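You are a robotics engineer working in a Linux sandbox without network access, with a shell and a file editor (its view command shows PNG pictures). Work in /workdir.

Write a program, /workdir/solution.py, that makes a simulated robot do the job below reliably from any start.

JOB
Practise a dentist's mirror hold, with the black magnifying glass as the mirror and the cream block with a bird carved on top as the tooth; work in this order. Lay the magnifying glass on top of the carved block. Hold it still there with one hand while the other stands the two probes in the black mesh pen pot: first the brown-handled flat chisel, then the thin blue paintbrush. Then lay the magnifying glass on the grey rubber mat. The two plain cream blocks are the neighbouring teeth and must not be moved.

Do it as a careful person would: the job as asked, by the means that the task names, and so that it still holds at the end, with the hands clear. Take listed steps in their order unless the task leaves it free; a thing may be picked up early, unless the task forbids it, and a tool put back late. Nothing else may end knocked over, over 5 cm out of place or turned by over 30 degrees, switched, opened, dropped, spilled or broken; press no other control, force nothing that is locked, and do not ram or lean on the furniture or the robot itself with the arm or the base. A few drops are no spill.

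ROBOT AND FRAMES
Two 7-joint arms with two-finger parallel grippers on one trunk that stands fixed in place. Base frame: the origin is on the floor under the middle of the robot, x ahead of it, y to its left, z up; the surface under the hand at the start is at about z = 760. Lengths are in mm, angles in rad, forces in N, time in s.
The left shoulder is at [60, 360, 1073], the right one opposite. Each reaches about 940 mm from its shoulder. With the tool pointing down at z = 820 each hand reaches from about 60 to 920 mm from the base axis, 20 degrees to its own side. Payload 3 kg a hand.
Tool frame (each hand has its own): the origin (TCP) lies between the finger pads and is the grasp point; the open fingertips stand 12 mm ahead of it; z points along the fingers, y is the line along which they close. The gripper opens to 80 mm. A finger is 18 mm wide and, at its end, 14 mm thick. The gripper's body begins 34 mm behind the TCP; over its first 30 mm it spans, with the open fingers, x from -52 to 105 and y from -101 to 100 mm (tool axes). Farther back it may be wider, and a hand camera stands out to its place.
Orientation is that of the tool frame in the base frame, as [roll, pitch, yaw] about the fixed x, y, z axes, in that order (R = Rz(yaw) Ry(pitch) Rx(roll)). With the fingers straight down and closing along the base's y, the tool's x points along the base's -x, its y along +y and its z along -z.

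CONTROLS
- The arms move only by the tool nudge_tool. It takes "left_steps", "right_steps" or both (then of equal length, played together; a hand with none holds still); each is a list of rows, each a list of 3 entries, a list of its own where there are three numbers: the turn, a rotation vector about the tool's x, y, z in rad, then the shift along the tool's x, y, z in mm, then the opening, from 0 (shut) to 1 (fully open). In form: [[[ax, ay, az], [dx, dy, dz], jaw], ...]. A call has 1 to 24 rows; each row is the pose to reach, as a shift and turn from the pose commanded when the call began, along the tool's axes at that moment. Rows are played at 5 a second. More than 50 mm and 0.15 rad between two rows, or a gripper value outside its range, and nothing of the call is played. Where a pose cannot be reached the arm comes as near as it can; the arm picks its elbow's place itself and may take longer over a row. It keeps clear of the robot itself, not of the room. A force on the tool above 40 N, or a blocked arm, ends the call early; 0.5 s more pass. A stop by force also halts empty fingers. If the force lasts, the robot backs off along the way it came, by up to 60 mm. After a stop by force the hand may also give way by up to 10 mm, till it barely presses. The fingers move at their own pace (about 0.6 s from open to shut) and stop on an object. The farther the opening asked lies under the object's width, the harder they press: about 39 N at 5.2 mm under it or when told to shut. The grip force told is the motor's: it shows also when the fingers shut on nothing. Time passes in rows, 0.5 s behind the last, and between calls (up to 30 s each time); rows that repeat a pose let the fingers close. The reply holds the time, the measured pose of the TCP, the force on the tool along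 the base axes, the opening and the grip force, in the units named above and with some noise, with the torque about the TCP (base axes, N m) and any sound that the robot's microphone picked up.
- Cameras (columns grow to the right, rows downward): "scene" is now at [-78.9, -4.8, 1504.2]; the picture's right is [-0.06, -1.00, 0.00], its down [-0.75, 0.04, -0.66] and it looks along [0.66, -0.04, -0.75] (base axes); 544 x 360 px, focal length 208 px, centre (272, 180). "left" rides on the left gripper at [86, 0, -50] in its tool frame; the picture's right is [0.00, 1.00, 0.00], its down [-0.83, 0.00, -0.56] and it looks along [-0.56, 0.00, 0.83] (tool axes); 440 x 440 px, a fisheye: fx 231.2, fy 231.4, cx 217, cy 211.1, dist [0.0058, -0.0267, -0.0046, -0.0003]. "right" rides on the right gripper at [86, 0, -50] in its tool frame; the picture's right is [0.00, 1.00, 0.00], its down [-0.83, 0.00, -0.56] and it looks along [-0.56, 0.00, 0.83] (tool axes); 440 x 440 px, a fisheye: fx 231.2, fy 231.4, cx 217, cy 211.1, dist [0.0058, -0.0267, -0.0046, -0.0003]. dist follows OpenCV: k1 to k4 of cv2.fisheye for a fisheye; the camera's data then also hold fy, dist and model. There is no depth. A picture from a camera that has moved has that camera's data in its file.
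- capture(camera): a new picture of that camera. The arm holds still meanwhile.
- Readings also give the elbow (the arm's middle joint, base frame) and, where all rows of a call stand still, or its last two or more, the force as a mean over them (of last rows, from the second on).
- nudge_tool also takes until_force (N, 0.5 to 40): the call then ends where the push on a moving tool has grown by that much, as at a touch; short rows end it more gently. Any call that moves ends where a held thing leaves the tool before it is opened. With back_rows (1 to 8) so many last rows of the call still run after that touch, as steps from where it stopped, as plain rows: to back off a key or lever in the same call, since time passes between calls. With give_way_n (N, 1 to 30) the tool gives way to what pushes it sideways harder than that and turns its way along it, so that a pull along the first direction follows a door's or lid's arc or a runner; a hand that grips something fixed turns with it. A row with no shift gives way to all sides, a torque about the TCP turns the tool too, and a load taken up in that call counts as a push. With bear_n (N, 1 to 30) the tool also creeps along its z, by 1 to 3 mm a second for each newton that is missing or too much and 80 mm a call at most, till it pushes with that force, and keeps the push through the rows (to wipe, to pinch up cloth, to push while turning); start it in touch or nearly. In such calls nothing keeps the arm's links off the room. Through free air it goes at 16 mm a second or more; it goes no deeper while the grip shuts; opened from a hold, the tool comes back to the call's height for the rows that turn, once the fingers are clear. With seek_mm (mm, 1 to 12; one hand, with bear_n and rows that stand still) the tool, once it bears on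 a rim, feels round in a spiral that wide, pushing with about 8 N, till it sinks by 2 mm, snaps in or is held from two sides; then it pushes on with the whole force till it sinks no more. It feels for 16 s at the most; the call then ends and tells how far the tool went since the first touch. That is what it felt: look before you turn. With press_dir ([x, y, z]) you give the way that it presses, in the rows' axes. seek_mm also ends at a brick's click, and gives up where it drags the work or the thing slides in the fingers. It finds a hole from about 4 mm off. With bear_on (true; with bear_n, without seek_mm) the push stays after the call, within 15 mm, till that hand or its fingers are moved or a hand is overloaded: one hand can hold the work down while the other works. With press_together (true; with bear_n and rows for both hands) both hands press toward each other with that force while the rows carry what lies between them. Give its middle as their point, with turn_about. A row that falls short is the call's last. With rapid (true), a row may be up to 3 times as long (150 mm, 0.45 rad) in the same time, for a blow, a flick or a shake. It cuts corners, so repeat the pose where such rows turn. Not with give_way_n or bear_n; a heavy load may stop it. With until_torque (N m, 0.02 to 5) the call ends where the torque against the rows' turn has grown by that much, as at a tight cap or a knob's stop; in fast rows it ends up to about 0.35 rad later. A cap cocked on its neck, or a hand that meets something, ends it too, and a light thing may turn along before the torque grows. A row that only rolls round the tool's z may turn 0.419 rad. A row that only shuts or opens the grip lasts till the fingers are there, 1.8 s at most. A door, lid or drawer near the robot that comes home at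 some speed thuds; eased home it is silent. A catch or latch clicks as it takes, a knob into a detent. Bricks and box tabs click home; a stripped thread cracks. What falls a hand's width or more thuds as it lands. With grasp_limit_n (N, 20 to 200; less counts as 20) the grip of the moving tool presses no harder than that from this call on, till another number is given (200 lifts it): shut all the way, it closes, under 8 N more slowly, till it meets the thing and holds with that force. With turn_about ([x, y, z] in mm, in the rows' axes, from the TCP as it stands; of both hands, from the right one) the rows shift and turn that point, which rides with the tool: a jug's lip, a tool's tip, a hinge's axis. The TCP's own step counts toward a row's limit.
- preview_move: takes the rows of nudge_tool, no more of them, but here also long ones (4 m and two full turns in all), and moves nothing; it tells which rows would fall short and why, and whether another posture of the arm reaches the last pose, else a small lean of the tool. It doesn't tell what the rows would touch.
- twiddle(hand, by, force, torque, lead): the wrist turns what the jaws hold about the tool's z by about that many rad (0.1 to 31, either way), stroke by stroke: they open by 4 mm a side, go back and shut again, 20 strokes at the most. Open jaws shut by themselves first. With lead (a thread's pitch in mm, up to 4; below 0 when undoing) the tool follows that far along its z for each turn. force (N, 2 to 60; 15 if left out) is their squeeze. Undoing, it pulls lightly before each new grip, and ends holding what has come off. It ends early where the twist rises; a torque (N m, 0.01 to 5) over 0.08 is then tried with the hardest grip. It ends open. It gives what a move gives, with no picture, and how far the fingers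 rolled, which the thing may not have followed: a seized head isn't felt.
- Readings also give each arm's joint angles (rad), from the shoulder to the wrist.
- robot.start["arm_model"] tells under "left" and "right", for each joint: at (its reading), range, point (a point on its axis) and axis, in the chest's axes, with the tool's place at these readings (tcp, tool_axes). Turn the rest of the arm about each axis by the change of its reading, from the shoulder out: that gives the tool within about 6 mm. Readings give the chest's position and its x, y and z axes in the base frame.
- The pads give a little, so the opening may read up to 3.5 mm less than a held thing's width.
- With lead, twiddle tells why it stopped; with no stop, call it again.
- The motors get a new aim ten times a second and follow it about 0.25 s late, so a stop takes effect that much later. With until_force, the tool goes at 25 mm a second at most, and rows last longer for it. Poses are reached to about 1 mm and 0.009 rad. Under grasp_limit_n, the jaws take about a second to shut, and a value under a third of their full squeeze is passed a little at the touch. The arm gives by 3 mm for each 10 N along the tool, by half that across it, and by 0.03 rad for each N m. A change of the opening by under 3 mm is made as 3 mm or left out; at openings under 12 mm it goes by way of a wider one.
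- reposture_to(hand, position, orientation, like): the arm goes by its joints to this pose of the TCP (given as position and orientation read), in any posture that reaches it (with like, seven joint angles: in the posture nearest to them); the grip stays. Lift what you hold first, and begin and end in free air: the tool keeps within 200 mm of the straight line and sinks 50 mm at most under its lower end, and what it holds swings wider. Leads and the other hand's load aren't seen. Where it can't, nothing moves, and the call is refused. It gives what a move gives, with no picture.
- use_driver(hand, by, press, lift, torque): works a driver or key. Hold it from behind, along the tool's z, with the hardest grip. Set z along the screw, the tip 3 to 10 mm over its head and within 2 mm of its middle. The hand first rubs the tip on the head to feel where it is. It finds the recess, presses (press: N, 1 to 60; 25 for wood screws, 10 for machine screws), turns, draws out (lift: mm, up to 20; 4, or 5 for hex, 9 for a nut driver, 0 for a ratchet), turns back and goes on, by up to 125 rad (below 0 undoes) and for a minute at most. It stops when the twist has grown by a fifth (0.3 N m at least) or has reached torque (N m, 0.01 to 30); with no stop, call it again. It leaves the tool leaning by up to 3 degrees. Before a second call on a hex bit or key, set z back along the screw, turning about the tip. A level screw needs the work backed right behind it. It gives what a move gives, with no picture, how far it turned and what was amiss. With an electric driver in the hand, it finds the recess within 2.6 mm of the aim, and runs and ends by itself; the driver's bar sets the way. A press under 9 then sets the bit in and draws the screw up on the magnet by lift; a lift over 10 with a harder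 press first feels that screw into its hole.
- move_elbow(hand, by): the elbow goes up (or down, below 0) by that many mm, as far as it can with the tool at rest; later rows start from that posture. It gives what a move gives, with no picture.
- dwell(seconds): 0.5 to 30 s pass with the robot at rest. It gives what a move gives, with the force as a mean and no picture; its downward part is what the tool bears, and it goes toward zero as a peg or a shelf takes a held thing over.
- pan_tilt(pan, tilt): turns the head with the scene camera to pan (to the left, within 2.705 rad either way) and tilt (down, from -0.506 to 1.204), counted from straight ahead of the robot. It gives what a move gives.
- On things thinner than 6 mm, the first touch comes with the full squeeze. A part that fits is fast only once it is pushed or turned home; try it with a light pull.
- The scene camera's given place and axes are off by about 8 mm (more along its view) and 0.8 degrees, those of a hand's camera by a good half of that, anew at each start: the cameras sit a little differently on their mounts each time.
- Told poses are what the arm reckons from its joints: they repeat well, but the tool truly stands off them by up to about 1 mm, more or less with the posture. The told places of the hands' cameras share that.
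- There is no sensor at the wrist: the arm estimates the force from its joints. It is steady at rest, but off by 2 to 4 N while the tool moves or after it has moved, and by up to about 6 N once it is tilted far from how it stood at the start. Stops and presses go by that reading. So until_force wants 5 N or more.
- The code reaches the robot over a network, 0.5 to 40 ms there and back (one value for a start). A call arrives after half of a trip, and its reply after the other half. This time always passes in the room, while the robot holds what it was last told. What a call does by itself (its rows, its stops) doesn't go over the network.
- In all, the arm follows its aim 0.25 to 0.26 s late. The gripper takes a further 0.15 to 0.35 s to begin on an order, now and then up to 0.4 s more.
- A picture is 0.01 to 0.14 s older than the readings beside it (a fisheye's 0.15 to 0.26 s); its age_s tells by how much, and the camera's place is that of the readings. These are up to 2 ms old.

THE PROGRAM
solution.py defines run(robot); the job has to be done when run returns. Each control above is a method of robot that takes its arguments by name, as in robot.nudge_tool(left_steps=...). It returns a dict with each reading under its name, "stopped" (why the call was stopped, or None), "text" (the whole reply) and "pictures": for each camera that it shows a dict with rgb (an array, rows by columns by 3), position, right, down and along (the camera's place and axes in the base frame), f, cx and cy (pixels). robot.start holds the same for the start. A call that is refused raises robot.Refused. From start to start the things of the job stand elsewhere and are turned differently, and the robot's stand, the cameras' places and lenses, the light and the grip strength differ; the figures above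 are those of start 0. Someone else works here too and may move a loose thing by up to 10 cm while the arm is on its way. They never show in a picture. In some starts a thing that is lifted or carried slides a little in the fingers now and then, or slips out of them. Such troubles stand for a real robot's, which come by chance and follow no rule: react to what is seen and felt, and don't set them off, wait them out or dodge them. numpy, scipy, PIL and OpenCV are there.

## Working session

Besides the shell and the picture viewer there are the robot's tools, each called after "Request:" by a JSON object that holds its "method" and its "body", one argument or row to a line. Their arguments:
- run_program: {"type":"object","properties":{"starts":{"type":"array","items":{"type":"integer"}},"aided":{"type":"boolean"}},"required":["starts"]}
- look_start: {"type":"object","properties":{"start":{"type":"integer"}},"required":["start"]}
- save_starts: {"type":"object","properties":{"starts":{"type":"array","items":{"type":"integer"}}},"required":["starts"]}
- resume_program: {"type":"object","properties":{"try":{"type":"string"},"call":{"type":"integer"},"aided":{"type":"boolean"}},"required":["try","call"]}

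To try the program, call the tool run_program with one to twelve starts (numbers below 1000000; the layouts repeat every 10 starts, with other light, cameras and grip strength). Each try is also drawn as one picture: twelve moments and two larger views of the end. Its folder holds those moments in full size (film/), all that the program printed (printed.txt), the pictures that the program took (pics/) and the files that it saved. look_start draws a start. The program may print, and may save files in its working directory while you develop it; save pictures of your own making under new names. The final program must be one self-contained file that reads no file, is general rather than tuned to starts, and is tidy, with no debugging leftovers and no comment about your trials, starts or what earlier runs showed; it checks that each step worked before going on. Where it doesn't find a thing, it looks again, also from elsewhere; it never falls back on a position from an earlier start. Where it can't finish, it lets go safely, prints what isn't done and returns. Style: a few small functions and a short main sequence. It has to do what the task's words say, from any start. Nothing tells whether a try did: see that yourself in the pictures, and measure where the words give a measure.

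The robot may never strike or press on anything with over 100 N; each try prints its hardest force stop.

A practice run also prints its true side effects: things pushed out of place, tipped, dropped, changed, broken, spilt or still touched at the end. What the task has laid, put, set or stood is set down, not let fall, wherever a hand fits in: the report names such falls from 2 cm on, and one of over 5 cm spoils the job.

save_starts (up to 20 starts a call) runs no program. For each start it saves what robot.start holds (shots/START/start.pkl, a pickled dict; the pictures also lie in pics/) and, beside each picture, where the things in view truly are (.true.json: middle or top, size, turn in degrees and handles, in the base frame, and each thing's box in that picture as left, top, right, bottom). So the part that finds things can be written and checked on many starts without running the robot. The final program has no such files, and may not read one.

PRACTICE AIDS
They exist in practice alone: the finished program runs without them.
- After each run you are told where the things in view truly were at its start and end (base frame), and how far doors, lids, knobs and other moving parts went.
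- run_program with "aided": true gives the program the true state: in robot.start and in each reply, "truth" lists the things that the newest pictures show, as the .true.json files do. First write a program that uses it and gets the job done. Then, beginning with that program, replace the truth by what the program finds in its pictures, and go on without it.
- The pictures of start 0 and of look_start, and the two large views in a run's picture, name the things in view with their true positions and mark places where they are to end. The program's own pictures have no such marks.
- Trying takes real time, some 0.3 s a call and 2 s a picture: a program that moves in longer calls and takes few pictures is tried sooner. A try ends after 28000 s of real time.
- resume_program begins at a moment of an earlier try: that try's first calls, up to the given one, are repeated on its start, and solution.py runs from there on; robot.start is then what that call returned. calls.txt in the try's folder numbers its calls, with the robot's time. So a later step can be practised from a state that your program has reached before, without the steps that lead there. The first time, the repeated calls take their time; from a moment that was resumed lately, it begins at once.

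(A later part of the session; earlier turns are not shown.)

Request:
{"method": "run_program", "body": {
  "starts": [184,194,204,214]
}}

```text
start 184: the program ran to its end; ended at 293 s after 218 calls; force stops 0; side effects: none; picture: runs/042_start184/film.png
truly, at the start (base frame, mm): magnifying glass middle [420.0, -435.0, 769.0], turned 112.0 degrees; carved bird block middle [570.0, -79.0, 791.0], turned -112.0 degrees; flat chisel middle [609.0, 71.0, 771.0], turned -25.0 degrees; pen pot middle [333.0, 322.0, 809.0], turned 128.0 degrees; art brush middle [465.0, 34.0, 765.0], turned -79.0 degrees; rubber carving mat middle [617.0, -302.0, 761.0], turned 103.0 degrees; plain basswood block middle [644.0, 204.0, 791.0], turned 135.0 degrees; plain basswood block middle [745.0, -141.0, 791.0], turned -102.0 degrees; amplifier power switch middle [729.0, -439.0, 823.0], turned to -22.0 degrees (shut -22.0, open 22.0); source knob middle [732.0, -489.0, 822.0], turned to 0.0 degrees (shut 0.0, open 70.0); volume knob middle [735.0, -545.0, 822.0], turned to 0.0 degrees (shut 0.0, open 270.0); amplifier middle [750.0, -500.0, 787.0], turned -90.0 degrees; speaker plug middle [777.0, -552.0, 826.0], turned -90.0 degrees; space bar middle [879.0, 262.0, 776.0], slid to -0.0 (shut 0.0, open 3.0); eraser middle [780.0, -330.0, 766.0], turned -70.0 degrees; sanding block middle [615.0, 385.0, 775.0], turned -10.0 degrees
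truly, at the end (base frame, mm): magnifying glass middle [609.0, -297.0, 772.0], turned -33.0 degrees; carved bird block middle [570.0, -79.0, 791.0], turned -112.0 degrees; flat chisel middle [314.0, 319.0, 837.0], turned 11.0 degrees; pen pot middle [332.0, 322.0, 809.0], turned 128.0 degrees; art brush middle [309.0, 341.0, 858.0], turned 157.0 degrees; rubber carving mat middle [617.0, -302.0, 761.0], turned 103.0 degrees; plain basswood block middle [644.0, 204.0, 791.0], turned 135.0 degrees; plain basswood block middle [745.0, -141.0, 791.0], turned -102.0 degrees; sanding block middle [615.0, 385.0, 775.0], turned -10.0 degrees; wide gouge middle [590.0, 555.0, 776.0], turned -88.0 degrees; source knob middle [732.0, -489.0, 822.0], turned to 0.0 degrees (shut 0.0, open 70.0); narrow gouge middle [632.0, 555.0, 776.0], turned -92.0 degrees; tool tray middle [635.0, 555.0, 771.0], turned -90.0 degrees; volume knob middle [735.0, -545.0, 822.0], turned to 0.0 degrees (shut 0.0, open 270.0); amplifier middle [750.0, -500.0, 787.0], turned -90.0 degrees; speaker plug middle [777.0, -552.0, 826.0], turned -90.0 degrees
truly, parts that move: amplifier power switch turns from -22 (shut) to 22 (open) degrees: -22 at the start, -22 to -22 on the way, -22 at the end; source knob turns from 0 (shut) to 70 (open) degrees: 0 at the start, 0 to 0 on the way, 0 at the end; volume knob turns from 0 (shut) to 270 (open) degrees: 0 at the start, 0 to 0 on the way, 0 at the end; space bar slides from 0 (shut) to 3 (open) mm: -0 at the start, -0 to -0 on the way, -0 at the end; alt key slides from 0 (shut) to 3 (open) mm: -0 at the start, -0 to -0 on the way, -0 at the end; function key slides from 0 (shut) to 3 (open) mm: -0 at the start, -0 to -0 on the way, -0 at the end; control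 key slides from 0 (shut) to 3 (open) mm: -0 at the start, -0 to -0 on the way, -0 at the end; letter x key slides from 0 (shut) to 3 (open) mm: -0 at the start, -0 to -0 on the way, -0 at the end
The job is done.

start 194: the program ran to its end; ended at 309 s after 242 calls; force stops 0; side effects: none; picture: runs/042_start194/film.png
truly, at the start (base frame, mm): magnifying glass middle [420.0, -435.0, 769.0], turned 112.0 degrees; carved bird block middle [570.0, -79.0, 791.0], turned -112.0 degrees; flat chisel middle [609.0, 71.0, 771.0], turned -25.0 degrees; pen pot middle [333.0, 322.0, 809.0], turned 128.0 degrees; art brush middle [465.0, 34.0, 765.0], turned -79.0 degrees; rubber carving mat middle [617.0, -302.0, 761.0], turned 103.0 degrees; plain basswood block middle [644.0, 204.0, 791.0], turned 135.0 degrees; plain basswood block middle [745.0, -141.0, 791.0], turned -102.0 degrees; sanding block middle [615.0, 385.0, 775.0], turned -10.0 degrees; amplifier power switch middle [729.0, -439.0, 823.0], turned to -22.0 degrees (shut -22.0, open 22.0); control key middle [815.0, 362.0, 776.0], slid to -0.0 (shut 0.0, open 3.0); function key middle [827.0, 342.0, 776.0], slid to -0.0 (shut 0.0, open 3.0); alt key middle [840.0, 322.0, 776.0], slid to -0.0 (shut 0.0, open 3.0); source knob middle [732.0, -489.0, 822.0], turned to 0.0 degrees (shut 0.0, open 70.0); shift key middle [836.0, 364.0, 778.0], slid to -0.0 (shut 0.0, open 3.0); letter z key middle [852.0, 338.0, 778.0], slid to -0.0 (shut 0.0, open 3.0)
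truly, at the end (base frame, mm): magnifying glass middle [609.0, -296.0, 772.0], turned -34.0 degrees; carved bird block middle [570.0, -79.0, 791.0], turned -112.0 degrees; flat chisel middle [339.0, 323.0, 827.0], turned -164.0 degrees; pen pot middle [334.0, 322.0, 809.0], turned 128.0 degrees; art brush middle [306.0, 307.0, 860.0], turned -179.0 degrees; rubber carving mat middle [617.0, -302.0, 761.0], turned 103.0 degrees; plain basswood block middle [644.0, 204.0, 791.0], turned 135.0 degrees; plain basswood block middle [745.0, -141.0, 791.0], turned -102.0 degrees; sanding block middle [615.0, 385.0, 775.0], turned -10.0 degrees; wide gouge middle [590.0, 555.0, 776.0], turned -88.0 degrees; source knob middle [732.0, -489.0, 822.0], turned to 0.0 degrees (shut 0.0, open 70.0); narrow gouge middle [632.0, 555.0, 776.0], turned -92.0 degrees; tool tray middle [635.0, 555.0, 771.0], turned -90.0 degrees; volume knob middle [735.0, -545.0, 822.0], turned to 0.0 degrees (shut 0.0, open 270.0); amplifier middle [750.0, -500.0, 787.0], turned -90.0 degrees; speaker plug middle [777.0, -552.0, 826.0], turned -90.0 degrees
truly, parts that move: amplifier power switch turns from -22 (shut) to 22 (open) degrees: -22 at the start, -22 to -22 on the way, -22 at the end; control key slides from 0 (shut) to 3 (open) mm: -0 at the start, -0 to -0 on the way, -0 at the end; function key slides from 0 (shut) to 3 (open) mm: -0 at the start, -0 to -0 on the way, -0 at the end; alt key slides from 0 (shut) to 3 (open) mm: -0 at the start, -0 to -0 on the way, -0 at the end; source knob turns from 0 (shut) to 70 (open) degrees: 0 at the start, 0 to 0 on the way, 0 at the end; shift key slides from 0 (shut) to 3 (open) mm: -0 at the start, -0 to -0 on the way, -0 at the end; letter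 z key slides from 0 (shut) to 3 (open) mm: -0 at the start, -0 to -0 on the way, -0 at the end; volume knob turns from 0 (shut) to 270 (open) degrees: 0 at the start, 0 to 0 on the way, 0 at the end
The job is done.

start 204: the program ran to its end; ended at 291 s after 227 calls; force stops 0; side effects: none; picture: runs/042_start204/film.png
truly, at the start (base frame, mm): magnifying glass middle [420.0, -435.0, 769.0], turned 112.0 degrees; carved bird block middle [570.0, -79.0, 791.0], turned -112.0 degrees; flat chisel middle [609.0, 71.0, 771.0], turned -25.0 degrees; pen pot middle [333.0, 322.0, 809.0], turned 128.0 degrees; art brush middle [465.0, 34.0, 765.0], turned -79.0 degrees; rubber carving mat middle [617.0, -302.0, 761.0], turned 103.0 degrees; plain basswood block middle [644.0, 204.0, 791.0], turned 135.0 degrees; plain basswood block middle [745.0, -141.0, 791.0], turned -102.0 degrees; source knob middle [732.0, -489.0, 822.0], turned to 0.0 degrees (shut 0.0, open 70.0); volume knob middle [735.0, -545.0, 822.0], turned to 0.0 degrees (shut 0.0, open 270.0); amplifier middle [750.0, -500.0, 787.0], turned -90.0 degrees; speaker plug middle [777.0, -552.0, 826.0], turned -90.0 degrees; eraser middle [780.0, -330.0, 766.0], turned -70.0 degrees; sanding block middle [615.0, 385.0, 775.0], turned -10.0 degrees
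truly, at the end (base frame, mm): magnifying glass middle [612.0, -298.0, 772.0], turned -34.0 degrees; carved bird block middle [570.0, -79.0, 791.0], turned -112.0 degrees; flat chisel middle [313.0, 317.0, 838.0], turned 4.0 degrees; pen pot middle [333.0, 322.0, 809.0], turned 128.0 degrees; art brush middle [304.0, 334.0, 857.0], turned 172.0 degrees; rubber carving mat middle [617.0, -302.0, 761.0], turned 103.0 degrees; plain basswood block middle [644.0, 204.0, 791.0], turned 135.0 degrees; plain basswood block middle [745.0, -141.0, 791.0], turned -102.0 degrees; sanding block middle [615.0, 385.0, 775.0], turned -10.0 degrees; wide gouge middle [590.0, 555.0, 776.0], turned -88.0 degrees; source knob middle [732.0, -489.0, 822.0], turned to 0.0 degrees (shut 0.0, open 70.0); narrow gouge middle [632.0, 555.0, 776.0], turned -92.0 degrees; tool tray middle [635.0, 555.0, 771.0], turned -90.0 degrees; volume knob middle [735.0, -545.0, 822.0], turned to 0.0 degrees (shut 0.0, open 270.0); amplifier middle [750.0, -500.0, 787.0], turned -90.0 degrees; speaker plug middle [777.0, -552.0, 826.0], turned -90.0 degrees
truly, parts that move: source knob turns from 0 (shut) to 70 (open) degrees: 0 at the start, 0 to 0 on the way, 0 at the end; volume knob turns from 0 (shut) to 270 (open) degrees: 0 at the start, 0 to 0 on the way, 0 at the end; alt key slides from 0 (shut) to 3 (open) mm: -0 at the start, -0 to -0 on the way, -0 at the end; function key slides from 0 (shut) to 3 (open) mm: -0 at the start, -0 to -0 on the way, -0 at the end; control key slides from 0 (shut) to 3 (open) mm: -0 at the start, -0 to -0 on the way, -0 at the end; space bar slides from 0 (shut) to 3 (open) mm: -0 at the start, -0 to -0 on the way, -0 at the end; letter x key slides from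 0 (shut) to 3 (open) mm: -0 at the start, -0 to -0 on the way, -0 at the end; amplifier power switch turns from -22 (shut) to 22 (open) degrees: -22 at the start, -22 to -22 on the way, -22 at the end
The job is done.

start 214: the program ran to its end; ended at 308 s after 241 calls; force stops 0; side effects: none; picture: runs/042_start214/film.png
truly, at the start (base frame, mm): magnifying glass middle [420.0, -435.0, 769.0], turned 112.0 degrees; carved bird block middle [570.0, -79.0, 791.0], turned -112.0 degrees; flat chisel middle [609.0, 71.0, 771.0], turned -25.0 degrees; pen pot middle [333.0, 322.0, 809.0], turned 128.0 degrees; art brush middle [465.0, 34.0, 765.0], turned -79.0 degrees; rubber carving mat middle [617.0, -302.0, 761.0], turned 103.0 degrees; plain basswood block middle [644.0, 204.0, 791.0], turned 135.0 degrees; plain basswood block middle [745.0, -141.0, 791.0], turned -102.0 degrees; source knob middle [732.0, -489.0, 822.0], turned to 0.0 degrees (shut 0.0, open 70.0); volume knob middle [735.0, -545.0, 822.0], turned to 0.0 degrees (shut 0.0, open 270.0); speaker plug middle [777.0, -552.0, 826.0], turned -90.0 degrees; amplifier middle [750.0, -500.0, 787.0], turned -90.0 degrees; eraser middle [780.0, -330.0, 766.0], turned -70.0 degrees
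truly, at the end (base frame, mm): magnifying glass middle [610.0, -300.0, 772.0], turned -34.0 degrees; carved bird block middle [570.0, -79.0, 791.0], turned -112.0 degrees; flat chisel middle [340.0, 322.0, 827.0], turned 163.0 degrees; pen pot middle [335.0, 321.0, 809.0], turned 128.0 degrees; art brush middle [327.0, 287.0, 869.0], turned -87.0 degrees; rubber carving mat middle [617.0, -302.0, 761.0], turned 103.0 degrees; plain basswood block middle [644.0, 204.0, 791.0], turned 135.0 degrees; plain basswood block middle [745.0, -141.0, 791.0], turned -102.0 degrees; sanding block middle [615.0, 385.0, 775.0], turned -10.0 degrees; wide gouge middle [590.0, 555.0, 776.0], turned -88.0 degrees; source knob middle [732.0, -489.0, 822.0], turned to 0.0 degrees (shut 0.0, open 70.0); narrow gouge middle [632.0, 555.0, 776.0], turned -92.0 degrees; tool tray middle [635.0, 555.0, 771.0], turned -90.0 degrees; volume knob middle [735.0, -545.0, 822.0], turned to 0.0 degrees (shut 0.0, open 270.0); amplifier middle [750.0, -500.0, 787.0], turned -90.0 degrees; speaker plug middle [777.0, -552.0, 826.0], turned -90.0 degrees
truly, parts that move: source knob turns from 0 (shut) to 70 (open) degrees: 0 at the start, 0 to 0 on the way, 0 at the end; volume knob turns from 0 (shut) to 270 (open) degrees: 0 at the start, 0 to 0 on the way, 0 at the end; alt key slides from 0 (shut) to 3 (open) mm: -0 at the start, -0 to -0 on the way, -0 at the end; function key slides from 0 (shut) to 3 (open) mm: -0 at the start, -0 to -0 on the way, -0 at the end; control key slides from 0 (shut) to 3 (open) mm: -0 at the start, -0 to -0 on the way, -0 at the end; space bar slides from 0 (shut) to 3 (open) mm: -0 at the start, -0 to -0 on the way, -0 at the end; letter x key slides from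 0 (shut) to 3 (open) mm: -0 at the start, -0 to -0 on the way, -0 at the end; letter z key slides from 0 (shut) to 3 (open) mm: -0 at the start, -0 to -0 on the way, -0 at the end
The job is done.
```

```bash
cd /workdir && cp solution.py dev/final_042.py && for d in runs/042_*; do echo $d $(ls $d/pics/*.png | wc -l); done
```

```text
runs/042_start184 54
runs/042_start194 58
runs/042_start204 56
runs/042_start214 59
```

Request:
{"method": "run_program", "body": {
  "starts": [170,171,172,173,174,175,176,177,178,179]
}}

```text
start 170: the program ran to its end; ended at 385 s after 328 calls; force stops 0; side effects: none; picture: runs/043_start170/film.png
truly, at the start (base frame, mm): magnifying glass middle [379.0, -279.0, 769.0], turned 96.0 degrees; carved bird block middle [433.0, -74.0, 791.0], turned -70.0 degrees; flat chisel middle [509.0, 71.0, 771.0], turned -25.0 degrees; pen pot middle [419.0, 201.0, 809.0], turned -170.0 degrees; art brush middle [210.0, 317.0, 765.0], turned -97.0 degrees; rubber carving mat middle [530.0, -285.0, 761.0], turned -87.0 degrees; plain basswood block middle [680.0, 50.0, 791.0], turned -90.0 degrees; plain basswood block middle [592.0, -141.0, 791.0], turned -21.0 degrees; source knob middle [632.0, -489.0, 822.0], turned to 0.0 degrees (shut 0.0, open 70.0); eraser middle [680.0, -330.0, 766.0], turned -70.0 degrees; sanding block middle [515.0, 385.0, 775.0], turned -10.0 degrees; pencil middle [736.0, -220.0, 764.0], turned -87.0 degrees
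truly, at the end (base frame, mm): magnifying glass middle [524.0, -292.0, 772.0], turned 49.0 degrees; carved bird block middle [433.0, -74.0, 791.0], turned -70.0 degrees; flat chisel middle [405.0, 214.0, 837.0], turned -45.0 degrees; pen pot middle [419.0, 201.0, 809.0], turned -169.0 degrees; art brush middle [420.0, 172.0, 857.0], turned -97.0 degrees; rubber carving mat middle [530.0, -285.0, 761.0], turned -87.0 degrees; plain basswood block middle [680.0, 50.0, 791.0], turned -90.0 degrees; plain basswood block middle [592.0, -141.0, 791.0], turned -21.0 degrees; sanding block middle [515.0, 385.0, 775.0], turned -10.0 degrees; source knob middle [632.0, -489.0, 822.0], turned to 0.0 degrees (shut 0.0, open 70.0); volume knob middle [635.0, -545.0, 822.0], turned to 0.0 degrees (shut 0.0, open 270.0); wide gouge middle [490.0, 555.0, 776.0], turned -88.0 degrees; narrow gouge middle [532.0, 555.0, 776.0], turned -92.0 degrees; amplifier middle [650.0, -500.0, 787.0], turned -90.0 degrees; speaker plug middle [677.0, -552.0, 826.0], turned -90.0 degrees; tool tray middle [535.0, 555.0, 771.0], turned -90.0 degrees
truly, parts that move: source knob turns from 0 (shut) to 70 (open) degrees: 0 at the start, 0 to 0 on the way, 0 at the end; space bar slides from 0 (shut) to 3 (open) mm: -0 at the start, -0 to -0 on the way, -0 at the end; alt key slides from 0 (shut) to 3 (open) mm: -0 at the start, -0 to -0 on the way, -0 at the end; letter b key slides from 0 (shut) to 3 (open) mm: -0 at the start, -0 to -0 on the way, -0 at the end; letter v key slides from 0 (shut) to 3 (open) mm: -0 at the start, -0 to -0 on the way, -0 at the end; letter n key slides from 0 (shut) to 3 (open) mm: -0 at the start, -0 to -0 on the way, -0 at the end; letter c key slides from 0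 (shut) to 3 (open) mm: -0 at the start, -0 to -0 on the way, -0 at the end; alt graph key slides from 0 (shut) to 3 (open) mm: -0 at the start, -0 to -0 on the way, -0 at the end
The job is done.

start 171: the program ran to its end; ended at 307 s after 244 calls; force stops 0; side effects: none; picture: runs/043_start171/film.png
truly, at the start (base frame, mm): magnifying glass middle [353.0, -448.0, 769.0], turned -32.0 degrees; carved bird block middle [516.0, -146.0, 791.0], turned -6.0 degrees; flat chisel middle [559.0, 71.0, 771.0], turned -25.0 degrees; pen pot middle [393.0, 207.0, 809.0], turned 57.0 degrees; art brush middle [292.0, -51.0, 765.0], turned 60.0 degrees; rubber carving mat middle [565.0, -314.0, 761.0], turned 81.0 degrees; plain basswood block middle [730.0, 50.0, 791.0], turned -90.0 degrees; plain basswood block middle [698.0, -139.0, 791.0], turned -16.0 degrees; amplifier power switch middle [679.0, -439.0, 823.0], turned to -22.0 degrees (shut -22.0, open 22.0); source knob middle [682.0, -489.0, 822.0], turned to 0.0 degrees (shut 0.0, open 70.0); volume knob middle [685.0, -545.0, 822.0], turned to 0.0 degrees (shut 0.0, open 270.0); sanding block middle [565.0, 385.0, 775.0], turned -10.0 degrees; space bar middle [829.0, 262.0, 776.0], slid to -0.0 (shut 0.0, open 3.0); amplifier middle [700.0, -500.0, 787.0], turned -90.0 degrees; alt key middle [790.0, 322.0, 776.0], slid to -0.0 (shut 0.0, open 3.0); function key middle [777.0, 342.0, 776.0], slid to -0.0 (shut 0.0, open 3.0)
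truly, at the end (base frame, mm): magnifying glass middle [561.0, -319.0, 772.0], turned 35.0 degrees; carved bird block middle [516.0, -146.0, 791.0], turned -6.0 degrees; flat chisel middle [387.0, 204.0, 828.0], turned 6.0 degrees; pen pot middle [390.0, 202.0, 809.0], turned 59.0 degrees; art brush middle [399.0, 168.0, 869.0], turned -88.0 degrees; rubber carving mat middle [565.0, -314.0, 761.0], turned 81.0 degrees; plain basswood block middle [730.0, 50.0, 791.0], turned -90.0 degrees; plain basswood block middle [698.0, -139.0, 791.0], turned -16.0 degrees; sanding block middle [565.0, 385.0, 775.0], turned -10.0 degrees; source knob middle [682.0, -489.0, 822.0], turned to 0.0 degrees (shut 0.0, open 70.0); wide gouge middle [540.0, 555.0, 776.0], turned -88.0 degrees; narrow gouge middle [582.0, 555.0, 776.0], turned -92.0 degrees; volume knob middle [685.0, -545.0, 822.0], turned to 0.0 degrees (shut 0.0, open 270.0); tool tray middle [585.0, 555.0, 771.0], turned -90.0 degrees; amplifier middle [700.0, -500.0, 787.0], turned -90.0 degrees; speaker plug middle [727.0, -552.0, 826.0], turned -90.0 degrees
truly, parts that move: amplifier power switch turns from -22 (shut) to 22 (open) degrees: -22 at the start, -22 to -22 on the way, -22 at the end; source knob turns from 0 (shut) to 70 (open) degrees: 0 at the start, 0 to 0 on the way, 0 at the end; volume knob turns from 0 (shut) to 270 (open) degrees: 0 at the start, 0 to 0 on the way, 0 at the end; space bar slides from 0 (shut) to 3 (open) mm: -0 at the start, -0 to -0 on the way, -0 at the end; alt key slides from 0 (shut) to 3 (open) mm: -0 at the start, -0 to -0 on the way, -0 at the end; function key slides from 0 (shut) to 3 (open) mm: -0 at the start, -0 to -0 on the way, -0 at the end; letter c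 key slides from 0 (shut) to 3 (open) mm: -0 at the start, -0 to -0 on the way, -0 at the end; control key slides from 0 (shut) to 3 (open) mm: -0 at the start, -0 to -0 on the way, -0 at the end
The job is done.

start 172: the program ran to its end; ended at 279 s after 218 calls; force stops 0; side effects: none; picture: runs/043_start172/film.png
truly, at the start (base frame, mm): magnifying glass middle [324.0, -206.0, 769.0], turned 103.0 degrees; carved bird block middle [568.0, -98.0, 791.0], turned 87.0 degrees; flat chisel middle [609.0, 121.0, 771.0], turned -25.0 degrees; pen pot middle [321.0, 378.0, 809.0], turned -92.0 degrees; art brush middle [449.0, 8.0, 765.0], turned 108.0 degrees; rubber carving mat middle [538.0, -284.0, 761.0], turned -82.0 degrees; plain basswood block middle [780.0, 100.0, 791.0], turned -90.0 degrees; plain basswood block middle [696.0, -92.0, 791.0], turned 23.0 degrees; amplifier power switch middle [729.0, -389.0, 823.0], turned to -22.0 degrees (shut -22.0, open 22.0); source knob middle [732.0, -439.0, 822.0], turned to 0.0 degrees (shut 0.0, open 70.0); volume knob middle [735.0, -495.0, 822.0], turned to 0.0 degrees (shut 0.0, open 270.0); eraser middle [780.0, -280.0, 766.0], turned -70.0 degrees; sanding block middle [615.0, 435.0, 775.0], turned -10.0 degrees; amplifier middle [750.0, -450.0, 787.0], turned -90.0 degrees; speaker plug middle [777.0, -503.0, 826.0], turned -90.0 degrees; pencil middle [836.0, -171.0, 764.0], turned -87.0 degrees
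truly, at the end (base frame, mm): magnifying glass middle [531.0, -280.0, 772.0], turned -38.0 degrees; carved bird block middle [568.0, -98.0, 791.0], turned 87.0 degrees; flat chisel middle [303.0, 370.0, 837.0], turned 30.0 degrees; pen pot middle [321.0, 378.0, 809.0], turned -92.0 degrees; art brush middle [311.0, 350.0, 857.0], turned -116.0 degrees; rubber carving mat middle [538.0, -284.0, 761.0], turned -82.0 degrees; plain basswood block middle [780.0, 100.0, 791.0], turned -90.0 degrees; plain basswood block middle [696.0, -92.0, 791.0], turned 23.0 degrees; sanding block middle [615.0, 435.0, 775.0], turned -10.0 degrees; source knob middle [732.0, -439.0, 822.0], turned to 0.0 degrees (shut 0.0, open 70.0); volume knob middle [735.0, -495.0, 822.0], turned to 0.0 degrees (shut 0.0, open 270.0); wide gouge middle [590.0, 605.0, 776.0], turned -88.0 degrees; amplifier middle [750.0, -450.0, 787.0], turned -90.0 degrees; narrow gouge middle [632.0, 605.0, 776.0], turned -92.0 degrees; speaker plug middle [777.0, -503.0, 826.0], turned -90.0 degrees; tool tray middle [635.0, 605.0, 771.0], turned -90.0 degrees
truly, parts that move: amplifier power switch turns from -22 (shut) to 22 (open) degrees: -22 at the start, -22 to -22 on the way, -22 at the end; source knob turns from 0 (shut) to 70 (open) degrees: 0 at the start, 0 to 0 on the way, 0 at the end; volume knob turns from 0 (shut) to 270 (open) degrees: 0 at the start, 0 to 0 on the way, 0 at the end; space bar slides from 0 (shut) to 3 (open) mm: -0 at the start, -0 to -0 on the way, -0 at the end; alt key slides from 0 (shut) to 3 (open) mm: -0 at the start, -0 to -0 on the way, -0 at the end; function key slides from 0 (shut) to 3 (open) mm: -0 at the start, -0 to -0 on the way, -0 at the end; alt graph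 key slides from 0 (shut) to 3 (open) mm: -0 at the start, -0 to -0 on the way, -0 at the end; control key slides from 0 (shut) to 3 (open) mm: -0 at the start, -0 to -0 on the way, -0 at the end
The job is done.

start 173: the program ran to its end; ended at 264 s after 202 calls; force stops 0; side effects: none; picture: runs/043_start173/film.png
truly, at the start (base frame, mm): magnifying glass middle [364.0, -72.0, 769.0], turned -22.0 degrees; carved bird block middle [570.0, -87.0, 791.0], turned -180.0 degrees; flat chisel middle [609.0, 21.0, 771.0], turned -25.0 degrees; pen pot middle [441.0, 298.0, 809.0], turned 25.0 degrees; art brush middle [391.0, 100.0, 765.0], turned -31.0 degrees; rubber carving mat middle [630.0, -335.0, 761.0], turned -87.0 degrees; plain basswood block middle [694.0, 155.0, 791.0], turned 1.0 degrees; plain basswood block middle [740.0, -202.0, 791.0], turned 175.0 degrees; sanding block middle [615.0, 335.0, 775.0], turned -10.0 degrees; control key middle [815.0, 312.0, 776.0], slid to -0.0 (shut 0.0, open 3.0); function key middle [827.0, 292.0, 776.0], slid to -0.0 (shut 0.0, open 3.0); alt key middle [840.0, 272.0, 776.0], slid to -0.0 (shut 0.0, open 3.0); shift key middle [836.0, 314.0, 778.0], slid to -0.0 (shut 0.0, open 3.0); letter z key middle [852.0, 288.0, 778.0], slid to -0.0 (shut 0.0, open 3.0); amplifier power switch middle [729.0, -489.0, 823.0], turned to -22.0 degrees (shut -22.0, open 22.0); caps lock key middle [849.0, 328.0, 779.0], slid to -0.0 (shut 0.0, open 3.0)
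truly, at the end (base frame, mm): magnifying glass middle [622.0, -340.0, 772.0], turned 49.0 degrees; carved bird block middle [570.0, -87.0, 791.0], turned -179.0 degrees; flat chisel middle [445.0, 292.0, 827.0], turned 158.0 degrees; pen pot middle [442.0, 298.0, 809.0], turned 25.0 degrees; art brush middle [416.0, 315.0, 858.0], turned 164.0 degrees; rubber carving mat middle [630.0, -335.0, 761.0], turned -87.0 degrees; plain basswood block middle [694.0, 155.0, 791.0], turned 1.0 degrees; plain basswood block middle [740.0, -202.0, 791.0], turned 175.0 degrees; sanding block middle [615.0, 335.0, 775.0], turned -10.0 degrees; wide gouge middle [590.0, 505.0, 776.0], turned -88.0 degrees; narrow gouge middle [632.0, 505.0, 776.0], turned -92.0 degrees; tool tray middle [635.0, 505.0, 771.0], turned -90.0 degrees; source knob middle [732.0, -539.0, 822.0], turned to 0.0 degrees (shut 0.0, open 70.0); volume knob middle [735.0, -595.0, 822.0], turned to 0.0 degrees (shut 0.0, open 270.0)
truly, parts that move: control key slides from 0 (shut) to 3 (open) mm: -0 at the start, -0 to -0 on the way, -0 at the end; function key slides from 0 (shut) to 3 (open) mm: -0 at the start, -0 to -0 on the way, -0 at the end; alt key slides from 0 (shut) to 3 (open) mm: -0 at the start, -0 to -0 on the way, -0 at the end; shift key slides from 0 (shut) to 3 (open) mm: -0 at the start, -0 to -0 on the way, -0 at the end; letter z key slides from 0 (shut) to 3 (open) mm: -0 at the start, -0 to -0 on the way, -0 at the end; amplifier power switch turns from -22 (shut) to 22 (open) degrees: -22 at the start, -22 to -22 on the way, -22 at the end; caps lock key slides from 0 (shut) to 3 (open) mm: -0 at the start, -0 to -0 on the way, -0 at the end; source knob turns from 0 (shut) to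 70 (open) degrees: 0 at the start, 0 to 0 on the way, 0 at the end
The job is done.

start 174: the program ran to its end; ended at 342 s after 279 calls; force stops 0; side effects: none; picture: runs/043_start174/film.png
truly, at the start (base frame, mm): magnifying glass middle [420.0, -435.0, 769.0], turned 112.0 degrees; carved bird block middle [570.0, -79.0, 791.0], turned -112.0 degrees; flat chisel middle [609.0, 71.0, 771.0], turned -25.0 degrees; pen pot middle [333.0, 322.0, 809.0], turned 128.0 degrees; art brush middle [465.0, 34.0, 765.0], turned -79.0 degrees; rubber carving mat middle [617.0, -302.0, 761.0], turned 103.0 degrees; plain basswood block middle [644.0, 204.0, 791.0], turned 135.0 degrees; plain basswood block middle [745.0, -141.0, 791.0], turned -102.0 degrees; amplifier power switch middle [729.0, -439.0, 823.0], turned to -22.0 degrees (shut -22.0, open 22.0); source knob middle [732.0, -489.0, 822.0], turned to 0.0 degrees (shut 0.0, open 70.0); eraser middle [780.0, -330.0, 766.0], turned -70.0 degrees
truly, at the end (base frame, mm): magnifying glass middle [611.0, -298.0, 772.0], turned -34.0 degrees; carved bird block middle [570.0, -79.0, 791.0], turned -112.0 degrees; flat chisel middle [338.0, 320.0, 827.0], turned 162.0 degrees; pen pot middle [333.0, 322.0, 809.0], turned 128.0 degrees; art brush middle [302.0, 327.0, 861.0], turned -161.0 degrees; rubber carving mat middle [617.0, -302.0, 761.0], turned 103.0 degrees; plain basswood block middle [644.0, 204.0, 791.0], turned 135.0 degrees; plain basswood block middle [745.0, -141.0, 791.0], turned -102.0 degrees; sanding block middle [615.0, 385.0, 775.0], turned -10.0 degrees; wide gouge middle [590.0, 555.0, 776.0], turned -88.0 degrees; source knob middle [732.0,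 -489.0, 822.0], turned to 0.0 degrees (shut 0.0, open 70.0); narrow gouge middle [632.0, 555.0, 776.0], turned -92.0 degrees; tool tray middle [635.0, 555.0, 771.0], turned -90.0 degrees; volume knob middle [735.0, -545.0, 822.0], turned to 0.0 degrees (shut 0.0, open 270.0); amplifier middle [750.0, -500.0, 787.0], turned -90.0 degrees; speaker plug middle [777.0, -552.0, 826.0], turned -90.0 degrees
truly, parts that move: amplifier power switch turns from -22 (shut) to 22 (open) degrees: -22 at the start, -22 to -22 on the way, -22 at the end; source knob turns from 0 (shut) to 70 (open) degrees: 0 at the start, 0 to 0 on the way, 0 at the end; alt key slides from 0 (shut) to 3 (open) mm: -0 at the start, -0 to -0 on the way, -0 at the end; function key slides from 0 (shut) to 3 (open) mm: -0 at the start, -0 to -0 on the way, -0 at the end; control key slides from 0 (shut) to 3 (open) mm: -0 at the start, -0 to -0 on the way, -0 at the end; space bar slides from 0 (shut) to 3 (open) mm: -0 at the start, -0 to -0 on the way, -0 at the end; letter x key slides from 0 (shut) to 3 (open) mm: -0 at the start, -0 to -0 on the way, -0 at the end; letter z key slides from 0 (shut) to 3 (open) mm: -0 at the start, -0 to -0 on the way, -0 at the end
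The job is done.

start 175: the program ran to its end; ended at 302 s after 229 calls; force stops 0; side effects: none; picture: runs/043_start175/film.png
truly, at the start (base frame, mm): magnifying glass middle [427.0, -354.0, 769.0], turned -117.0 degrees; carved bird block middle [531.0, -91.0, 791.0], turned -103.0 degrees; flat chisel middle [609.0, 71.0, 771.0], turned -25.0 degrees; pen pot middle [428.0, 444.0, 809.0], turned -79.0 degrees; art brush middle [374.0, 70.0, 765.0], turned 79.0 degrees; rubber carving mat middle [630.0, -285.0, 761.0], turned -87.0 degrees; plain basswood block middle [683.0, 190.0, 791.0], turned -47.0 degrees; plain basswood block middle [730.0, -125.0, 791.0], turned -172.0 degrees; sanding block middle [615.0, 385.0, 775.0], turned -10.0 degrees; amplifier power switch middle [729.0, -439.0, 823.0], turned to -22.0 degrees (shut -22.0, open 22.0); source knob middle [732.0, -489.0, 822.0], turned to 0.0 degrees (shut 0.0, open 70.0); eraser middle [780.0, -330.0, 766.0], turned -70.0 degrees
truly, at the end (base frame, mm): magnifying glass middle [625.0, -281.0, 772.0], turned -41.0 degrees; carved bird block middle [531.0, -91.0, 791.0], turned -103.0 degrees; flat chisel middle [446.0, 447.0, 835.0], turned -176.0 degrees; pen pot middle [429.0, 444.0, 809.0], turned -79.0 degrees; art brush middle [406.0, 423.0, 857.0], turned -127.0 degrees; rubber carving mat middle [630.0, -285.0, 761.0], turned -87.0 degrees; plain basswood block middle [683.0, 190.0, 791.0], turned -47.0 degrees; plain basswood block middle [730.0, -125.0, 791.0], turned -172.0 degrees; sanding block middle [615.0, 385.0, 775.0], turned -10.0 degrees; wide gouge middle [590.0, 555.0, 776.0], turned -88.0 degrees; source knob middle [732.0, -489.0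, 822.0], turned to 0.0 degrees (shut 0.0, open 70.0); narrow gouge middle [632.0, 555.0, 776.0], turned -92.0 degrees; tool tray middle [635.0, 555.0, 771.0], turned -90.0 degrees; volume knob middle [735.0, -545.0, 822.0], turned to 0.0 degrees (shut 0.0, open 270.0); amplifier middle [750.0, -500.0, 787.0], turned -90.0 degrees; speaker plug middle [777.0, -552.0, 826.0], turned -90.0 degrees
truly, parts that move: amplifier power switch turns from -22 (shut) to 22 (open) degrees: -22 at the start, -22 to -22 on the way, -22 at the end; source knob turns from 0 (shut) to 70 (open) degrees: 0 at the start, 0 to 0 on the way, 0 at the end; alt key slides from 0 (shut) to 3 (open) mm: -0 at the start, -0 to -0 on the way, -0 at the end; function key slides from 0 (shut) to 3 (open) mm: -0 at the start, -0 to -0 on the way, -0 at the end; control key slides from 0 (shut) to 3 (open) mm: -0 at the start, -0 to -0 on the way, -0 at the end; space bar slides from 0 (shut) to 3 (open) mm: -0 at the start, -0 to -0 on the way, -0 at the end; letter x key slides from 0 (shut) to 3 (open) mm: -0 at the start, -0 to -0 on the way, -0 at the end; letter z key slides from 0 (shut) to 3 (open) mm: -0 at the start, -0 to -0 on the way, -0 at the end
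The job is done.

start 176: the program ran to its end; ended at 264 s after 201 calls; force stops 0; side effects: none; picture: runs/043_start176/film.png
truly, at the start (base frame, mm): magnifying glass middle [274.0, -140.0, 769.0], turned 123.0 degrees; carved bird block middle [465.0, -59.0, 791.0], turned -145.0 degrees; flat chisel middle [509.0, 71.0, 771.0], turned -25.0 degrees; pen pot middle [359.0, 316.0, 809.0], turned 73.0 degrees; art brush middle [362.0, 131.0, 765.0], turned -80.0 degrees; rubber carving mat middle [530.0, -285.0, 761.0], turned -87.0 degrees; plain basswood block middle [680.0, 50.0, 791.0], turned -90.0 degrees; plain basswood block middle [639.0, -133.0, 791.0], turned 49.0 degrees; sanding block middle [515.0, 385.0, 775.0], turned -10.0 degrees; control key middle [715.0, 362.0, 776.0], slid to -0.0 (shut 0.0, open 3.0); function key middle [727.0, 342.0, 776.0], slid to -0.0 (shut 0.0, open 3.0); alt key middle [740.0, 322.0, 776.0], slid to -0.0 (shut 0.0, open 3.0); shift key middle [736.0, 364.0, 778.0], slid to -0.0 (shut 0.0, open 3.0); letter z key middle [752.0, 338.0, 778.0], slid to -0.0 (shut 0.0, open 3.0); letter x key middle [763.0, 322.0, 778.0], slid to -0.0 (shut 0.0, open 3.0); letter c key middle [773.0, 306.0, 778.0], slid to -0.0 (shut 0.0, open 3.0)
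truly, at the end (base frame, mm): magnifying glass middle [524.0, -281.0, 772.0], turned -40.0 degrees; carved bird block middle [465.0, -59.0, 791.0], turned -145.0 degrees; flat chisel middle [356.0, 318.0, 828.0], turned -25.0 degrees; pen pot middle [359.0, 316.0, 809.0], turned 73.0 degrees; art brush middle [328.0, 315.0, 859.0], turned 161.0 degrees; rubber carving mat middle [530.0, -285.0, 761.0], turned -87.0 degrees; plain basswood block middle [680.0, 50.0, 791.0], turned -90.0 degrees; plain basswood block middle [639.0, -133.0, 791.0], turned 49.0 degrees; sanding block middle [515.0, 385.0, 775.0], turned -10.0 degrees; source knob middle [632.0, -489.0, 822.0], turned to 0.0 degrees (shut 0.0, open 70.0); volume knob middle [635.0, -545.0, 822.0], turned to 0.0 degrees (shut 0.0, open 270.0); wide gouge middle [490.0, 555.0, 776.0], turned -88.0 degrees; narrow gouge middle [532.0, 555.0, 776.0], turned -92.0 degrees; amplifier middle [650.0, -500.0, 787.0], turned -90.0 degrees; tool tray middle [535.0, 555.0, 771.0], turned -90.0 degrees; eraser middle [680.0, -330.0, 766.0], turned -70.0 degrees
truly, parts that move: control key slides from 0 (shut) to 3 (open) mm: -0 at the start, -0 to -0 on the way, -0 at the end; function key slides from 0 (shut) to 3 (open) mm: -0 at the start, -0 to -0 on the way, -0 at the end; alt key slides from 0 (shut) to 3 (open) mm: -0 at the start, -0 to -0 on the way, -0 at the end; shift key slides from 0 (shut) to 3 (open) mm: -0 at the start, -0 to -0 on the way, -0 at the end; letter z key slides from 0 (shut) to 3 (open) mm: -0 at the start, -0 to -0 on the way, -0 at the end; letter x key slides from 0 (shut) to 3 (open) mm: -0 at the start, -0 to -0 on the way, -0 at the end; letter c key slides from 0 (shut)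 to 3 (open) mm: -0 at the start, -0 to -0 on the way, -0 at the end; amplifier power switch turns from -22 (shut) to 22 (open) degrees: -22 at the start, -22 to -22 on the way, -22 at the end
The job is done.

start 177: the program ran to its end; ended at 280 s after 217 calls; force stops 0; side effects: none; picture: runs/043_start177/film.png
truly, at the start (base frame, mm): magnifying glass middle [350.0, -445.0, 769.0], turned -72.0 degrees; carved bird block middle [526.0, -181.0, 791.0], turned -171.0 degrees; flat chisel middle [559.0, 71.0, 771.0], turned -25.0 degrees; pen pot middle [411.0, 263.0, 809.0], turned 100.0 degrees; art brush middle [383.0, 23.0, 765.0], turned -53.0 degrees; rubber carving mat middle [585.0, -321.0, 761.0], turned -178.0 degrees; plain basswood block middle [730.0, 50.0, 791.0], turned -90.0 degrees; plain basswood block middle [693.0, -122.0, 791.0], turned 112.0 degrees; amplifier power switch middle [679.0, -439.0, 823.0], turned to -22.0 degrees (shut -22.0, open 22.0); source knob middle [682.0, -489.0, 822.0], turned to 0.0 degrees (shut 0.0, open 70.0); volume knob middle [685.0, -545.0, 822.0], turned to 0.0 degrees (shut 0.0, open 270.0); alt graph key middle [867.0, 201.0, 776.0], slid to -0.0 (shut 0.0, open 3.0); desktop key middle [880.0, 181.0, 776.0], slid to -0.0 (shut 0.0, open 3.0); space bar middle [829.0, 262.0, 776.0], slid to -0.0 (shut 0.0, open 3.0); menu key middle [893.0, 161.0, 776.0], slid to -0.0 (shut 0.0, open 3.0); amplifier middle [700.0, -500.0, 787.0], turned -90.0 degrees
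truly, at the end (base frame, mm): magnifying glass middle [578.0, -327.0, 772.0], turned 46.0 degrees; carved bird block middle [526.0, -181.0, 791.0], turned -171.0 degrees; flat chisel middle [415.0, 264.0, 827.0], turned -172.0 degrees; pen pot middle [411.0, 263.0, 809.0], turned 100.0 degrees; art brush middle [382.0, 251.0, 860.0], turned 178.0 degrees; rubber carving mat middle [585.0, -321.0, 761.0], turned -178.0 degrees; plain basswood block middle [730.0, 50.0, 791.0], turned -90.0 degrees; plain basswood block middle [693.0, -122.0, 791.0], turned 112.0 degrees; sanding block middle [565.0, 385.0, 775.0], turned -10.0 degrees; source knob middle [682.0, -489.0, 822.0], turned to 0.0 degrees (shut 0.0, open 70.0); wide gouge middle [540.0, 555.0, 776.0], turned -88.0 degrees; narrow gouge middle [582.0, 555.0, 776.0], turned -92.0 degrees; volume knob middle [685.0, -545.0, 822.0], turned to 0.0 degrees (shut 0.0, open 270.0); tool tray middle [585.0, 555.0, 771.0], turned -90.0 degrees; amplifier middle [700.0, -500.0, 787.0], turned -90.0 degrees; eraser middle [730.0, -330.0, 766.0], turned -70.0 degrees
truly, parts that move: amplifier power switch turns from -22 (shut) to 22 (open) degrees: -22 at the start, -22 to -22 on the way, -22 at the end; source knob turns from 0 (shut) to 70 (open) degrees: 0 at the start, 0 to 0 on the way, 0 at the end; volume knob turns from 0 (shut) to 270 (open) degrees: 0 at the start, 0 to 0 on the way, 0 at the end; alt graph key slides from 0 (shut) to 3 (open) mm: -0 at the start, -0 to -0 on the way, -0 at the end; desktop key slides from 0 (shut) to 3 (open) mm: -0 at the start, -0 to -0 on the way, -0 at the end; space bar slides from 0 (shut) to 3 (open) mm: -0 at the start, -0 to -0 on the way, -0 at the end; menu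 key slides from 0 (shut) to 3 (open) mm: -0 at the start, -0 to -0 on the way, -0 at the end; alt key slides from 0 (shut) to 3 (open) mm: -0 at the start, -0 to -0 on the way, -0 at the end
The job is done.

start 178: the program ran to its end; ended at 284 s after 222 calls; force stops 0; side effects: none; picture: runs/043_start178/film.png
truly, at the start (base frame, mm): magnifying glass middle [378.0, -320.0, 769.0], turned -16.0 degrees; carved bird block middle [641.0, -78.0, 791.0], turned -174.0 degrees; flat chisel middle [609.0, 121.0, 771.0], turned -25.0 degrees; pen pot middle [414.0, 483.0, 809.0], turned -172.0 degrees; art brush middle [323.0, 183.0, 765.0], turned 106.0 degrees; rubber carving mat middle [623.0, -277.0, 761.0], turned -90.0 degrees; plain basswood block middle [780.0, 100.0, 791.0], turned -90.0 degrees; plain basswood block middle [761.0, -111.0, 791.0], turned 85.0 degrees; sanding block middle [615.0, 435.0, 775.0], turned -10.0 degrees; amplifier power switch middle [729.0, -389.0, 823.0], turned to -22.0 degrees (shut -22.0, open 22.0); control key middle [815.0, 412.0, 776.0], slid to -0.0 (shut 0.0, open 3.0); function key middle [827.0, 392.0, 776.0], slid to -0.0 (shut 0.0, open 3.0); alt key middle [840.0, 372.0, 776.0], slid to -0.0 (shut 0.0, open 3.0); shift key middle [836.0, 414.0, 778.0], slid to -0.0 (shut 0.0, open 3.0); letter z key middle [852.0, 388.0, 778.0], slid to -0.0 (shut 0.0, open 3.0)
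truly, at the end (base frame, mm): magnifying glass middle [618.0, -272.0, 772.0], turned -45.0 degrees; carved bird block middle [642.0, -78.0, 791.0], turned -173.0 degrees; flat chisel middle [412.0, 480.0, 828.0], turned 34.0 degrees; pen pot middle [414.0, 483.0, 809.0], turned -172.0 degrees; art brush middle [383.0, 481.0, 859.0], turned -155.0 degrees; rubber carving mat middle [623.0, -277.0, 761.0], turned -90.0 degrees; plain basswood block middle [780.0, 100.0, 791.0], turned -90.0 degrees; plain basswood block middle [761.0, -111.0, 791.0], turned 85.0 degrees; sanding block middle [615.0, 435.0, 775.0], turned -10.0 degrees; source knob middle [732.0, -439.0, 822.0], turned to 0.0 degrees (shut 0.0, open 70.0); volume knob middle [735.0, -495.0, 822.0], turned to 0.0 degrees (shut 0.0, open 270.0); wide gouge middle [590.0, 605.0, 776.0], turned -88.0 degrees; amplifier middle [750.0, -450.0, 787.0], turned -90.0 degrees; narrow gouge middle [632.0, 605.0, 776.0], turned -92.0 degrees; speaker plug middle [777.0, -503.0, 826.0], turned -90.0 degrees; tool tray middle [635.0, 605.0, 771.0], turned -90.0 degrees
truly, parts that move: amplifier power switch turns from -22 (shut) to 22 (open) degrees: -22 at the start, -22 to -22 on the way, -22 at the end; control key slides from 0 (shut) to 3 (open) mm: -0 at the start, -0 to -0 on the way, -0 at the end; function key slides from 0 (shut) to 3 (open) mm: -0 at the start, -0 to -0 on the way, -0 at the end; alt key slides from 0 (shut) to 3 (open) mm: -0 at the start, -0 to -0 on the way, -0 at the end; shift key slides from 0 (shut) to 3 (open) mm: -0 at the start, -0 to -0 on the way, -0 at the end; letter z key slides from 0 (shut) to 3 (open) mm: -0 at the start, -0 to -0 on the way, -0 at the end; space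 bar slides from 0 (shut) to 3 (open) mm: -0 at the start, -0 to -0 on the way, -0 at the end; alt graph key slides from 0 (shut) to 3 (open) mm: -0 at the start, -0 to -0 on the way, -0 at the end
The job is done.

start 179: the program ran to its end; ended at 258 s after 199 calls; force stops 0; side effects: none; picture: runs/043_start179/film.png
truly, at the start (base frame, mm): magnifying glass middle [359.0, -150.0, 769.0], turned 154.0 degrees; carved bird block middle [586.0, -150.0, 791.0], turned 165.0 degrees; flat chisel middle [559.0, 71.0, 771.0], turned -25.0 degrees; pen pot middle [329.0, 439.0, 809.0], turned 158.0 degrees; art brush middle [363.0, 56.0, 765.0], turned -117.0 degrees; rubber carving mat middle [554.0, -300.0, 761.0], turned 80.0 degrees; plain basswood block middle [730.0, 50.0, 791.0], turned -90.0 degrees; plain basswood block middle [710.0, -100.0, 791.0], turned -90.0 degrees; amplifier power switch middle [679.0, -439.0, 823.0], turned to -22.0 degrees (shut -22.0, open 22.0); source knob middle [682.0, -489.0, 822.0], turned to 0.0 degrees (shut 0.0, open 70.0); eraser middle [730.0, -330.0, 766.0], turned -70.0 degrees; volume knob middle [685.0, -545.0, 822.0], turned to 0.0 degrees (shut 0.0, open 270.0); amplifier middle [700.0, -500.0, 787.0], turned -90.0 degrees; speaker plug middle [727.0, -552.0, 826.0], turned -90.0 degrees; pencil middle [786.0, -220.0, 764.0], turned -87.0 degrees; sanding block middle [565.0, 385.0, 775.0], turned -10.0 degrees
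truly, at the end (base frame, mm): magnifying glass middle [548.0, -305.0, 772.0], turned 35.0 degrees; carved bird block middle [586.0, -150.0, 791.0], turned 165.0 degrees; flat chisel middle [313.0, 428.0, 837.0], turned 35.0 degrees; pen pot middle [329.0, 439.0, 809.0], turned 158.0 degrees; art brush middle [318.0, 410.0, 858.0], turned -128.0 degrees; rubber carving mat middle [554.0, -300.0, 761.0], turned 80.0 degrees; plain basswood block middle [730.0, 50.0, 791.0], turned -90.0 degrees; plain basswood block middle [710.0, -100.0, 791.0], turned -90.0 degrees; sanding block middle [565.0, 385.0, 775.0], turned -10.0 degrees; source knob middle [682.0, -489.0, 822.0], turned to 0.0 degrees (shut 0.0, open 70.0); wide gouge middle [540.0, 555.0, 776.0], turned -88.0 degrees; narrow gouge middle [582.0, 555.0, 776.0], turned -92.0 degrees; volume knob middle [685.0, -545.0, 822.0], turned to 0.0 degrees (shut 0.0, open 270.0); tool tray middle [585.0, 555.0, 771.0], turned -90.0 degrees; amplifier middle [700.0, -500.0, 787.0], turned -90.0 degrees; speaker plug middle [727.0, -552.0, 826.0], turned -90.0 degrees
truly, parts that move: amplifier power switch turns from -22 (shut) to 22 (open) degrees: -22 at the start, -22 to -22 on the way, -22 at the end; source knob turns from 0 (shut) to 70 (open) degrees: 0 at the start, 0 to 0 on the way, 0 at the end; volume knob turns from 0 (shut) to 270 (open) degrees: 0 at the start, 0 to 0 on the way, 0 at the end; space bar slides from 0 (shut) to 3 (open) mm: -0 at the start, -0 to -0 on the way, -0 at the end; alt key slides from 0 (shut) to 3 (open) mm: -0 at the start, -0 to -0 on the way, -0 at the end; function key slides from 0 (shut) to 3 (open) mm: -0 at the start, -0 to -0 on the way, -0 at the end; control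 key slides from 0 (shut) to 3 (open) mm: -0 at the start, -0 to -0 on the way, -0 at the end; shift key slides from 0 (shut) to 3 (open) mm: -0 at the start, -0 to -0 on the way, -0 at the end
The job is done.
```

```bash
cd /workdir && for d in runs/042_* runs/043_*; do echo $d $(ls $d/pics/*.png | wc -l); done; ls runs/043_start170 runs/043_start170/film; cat dev/pics.py; head -30 runs/043_start174/calls.txt
```

```text
runs/042_start184 54
runs/042_start194 58
runs/042_start204 56
runs/042_start214 59
runs/043_start170 72
runs/043_start171 57
runs/043_start172 54
runs/043_start173 50
runs/043_start174 67
runs/043_start175 56
runs/043_start176 50
runs/043_start177 54
runs/043_start178 54
runs/043_start179 50
runs/043_start170:
calls.txt
film
film.png
pics
printed.txt
solution.py

runs/043_start170/film:
00_0s.png
01_19s.png
02_67s.png
03_83s.png
04_100s.png
05_130s.png
06_158s.png
07_198s.png
08_232s.png
09_273s.png
10_343s.png
11_385s.png
import sys,glob,json,cv2,numpy as np
run,a,b=sys.argv[1],int(sys.argv[2]),int(sys.argv[3]); step=int(sys.argv[4]) if len(sys.argv)>4 else 1; size=int(sys.argv[5]) if len(sys.argv)>5 else 260
F=[f for f in sorted(glob.glob(f'/workdir/runs/{run}/pics/*.png')) if '/000_' not in f]; ims=[]
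T=[l.split()[1] for l in open(f'/workdir/runs/{run}/calls.txt') if 'capture' in l]
for k in list(range(len(F)))[a:b:step]:
    im=cv2.imread(F[k]); j=json.load(open(F[k][:-4]+'.json')); im=(255*(im/255.)**.7).astype('uint8')
    im=np.ascontiguousarray(cv2.resize(im[::-1,::-1],(size,size),interpolation=cv2.INTER_AREA))
    cv2.putText(im,'%d %s t%s %s'%(k,F[k].split('_')[-1][0],T[k][:-2],' '.join('%.0f'%x for x in j['position'])),(2,12),0,.42,(0,255,255),1); ims.append(im)
n=1300//size
while len(ims)%n: ims.append(ims[0]*0)
cv2.imwrite('/tmp/m.png',np.vstack([np.hstack(ims[i:i+n]) for i in range(0,len(ims),n)]))
1 2.5 s nudge_tool
2 3.5 s dwell
3 3.6 s capture
4 5.3 s nudge_tool
5 6.3 s dwell
6 6.3 s capture
7 7.8 s nudge_tool
8 8.8 s dwell
9 8.9 s capture
10 10.8 s nudge_tool
11 11.8 s dwell
12 11.8 s capture
13 13.9 s nudge_tool
14 15.0 s dwell
15 15.0 s capture
16 17.9 s nudge_tool
17 18.9 s dwell
18 18.9 s capture
19 20.6 s nudge_tool
20 21.6 s dwell
21 21.6 s capture
22 23.2 s nudge_tool
23 24.2 s dwell
24 24.2 s capture
25 26.1 s nudge_tool
26 27.1 s dwell
27 27.1 s capture
28 29.3 s nudge_tool
29 30.3 s dwell
30 30.3 s capture
```

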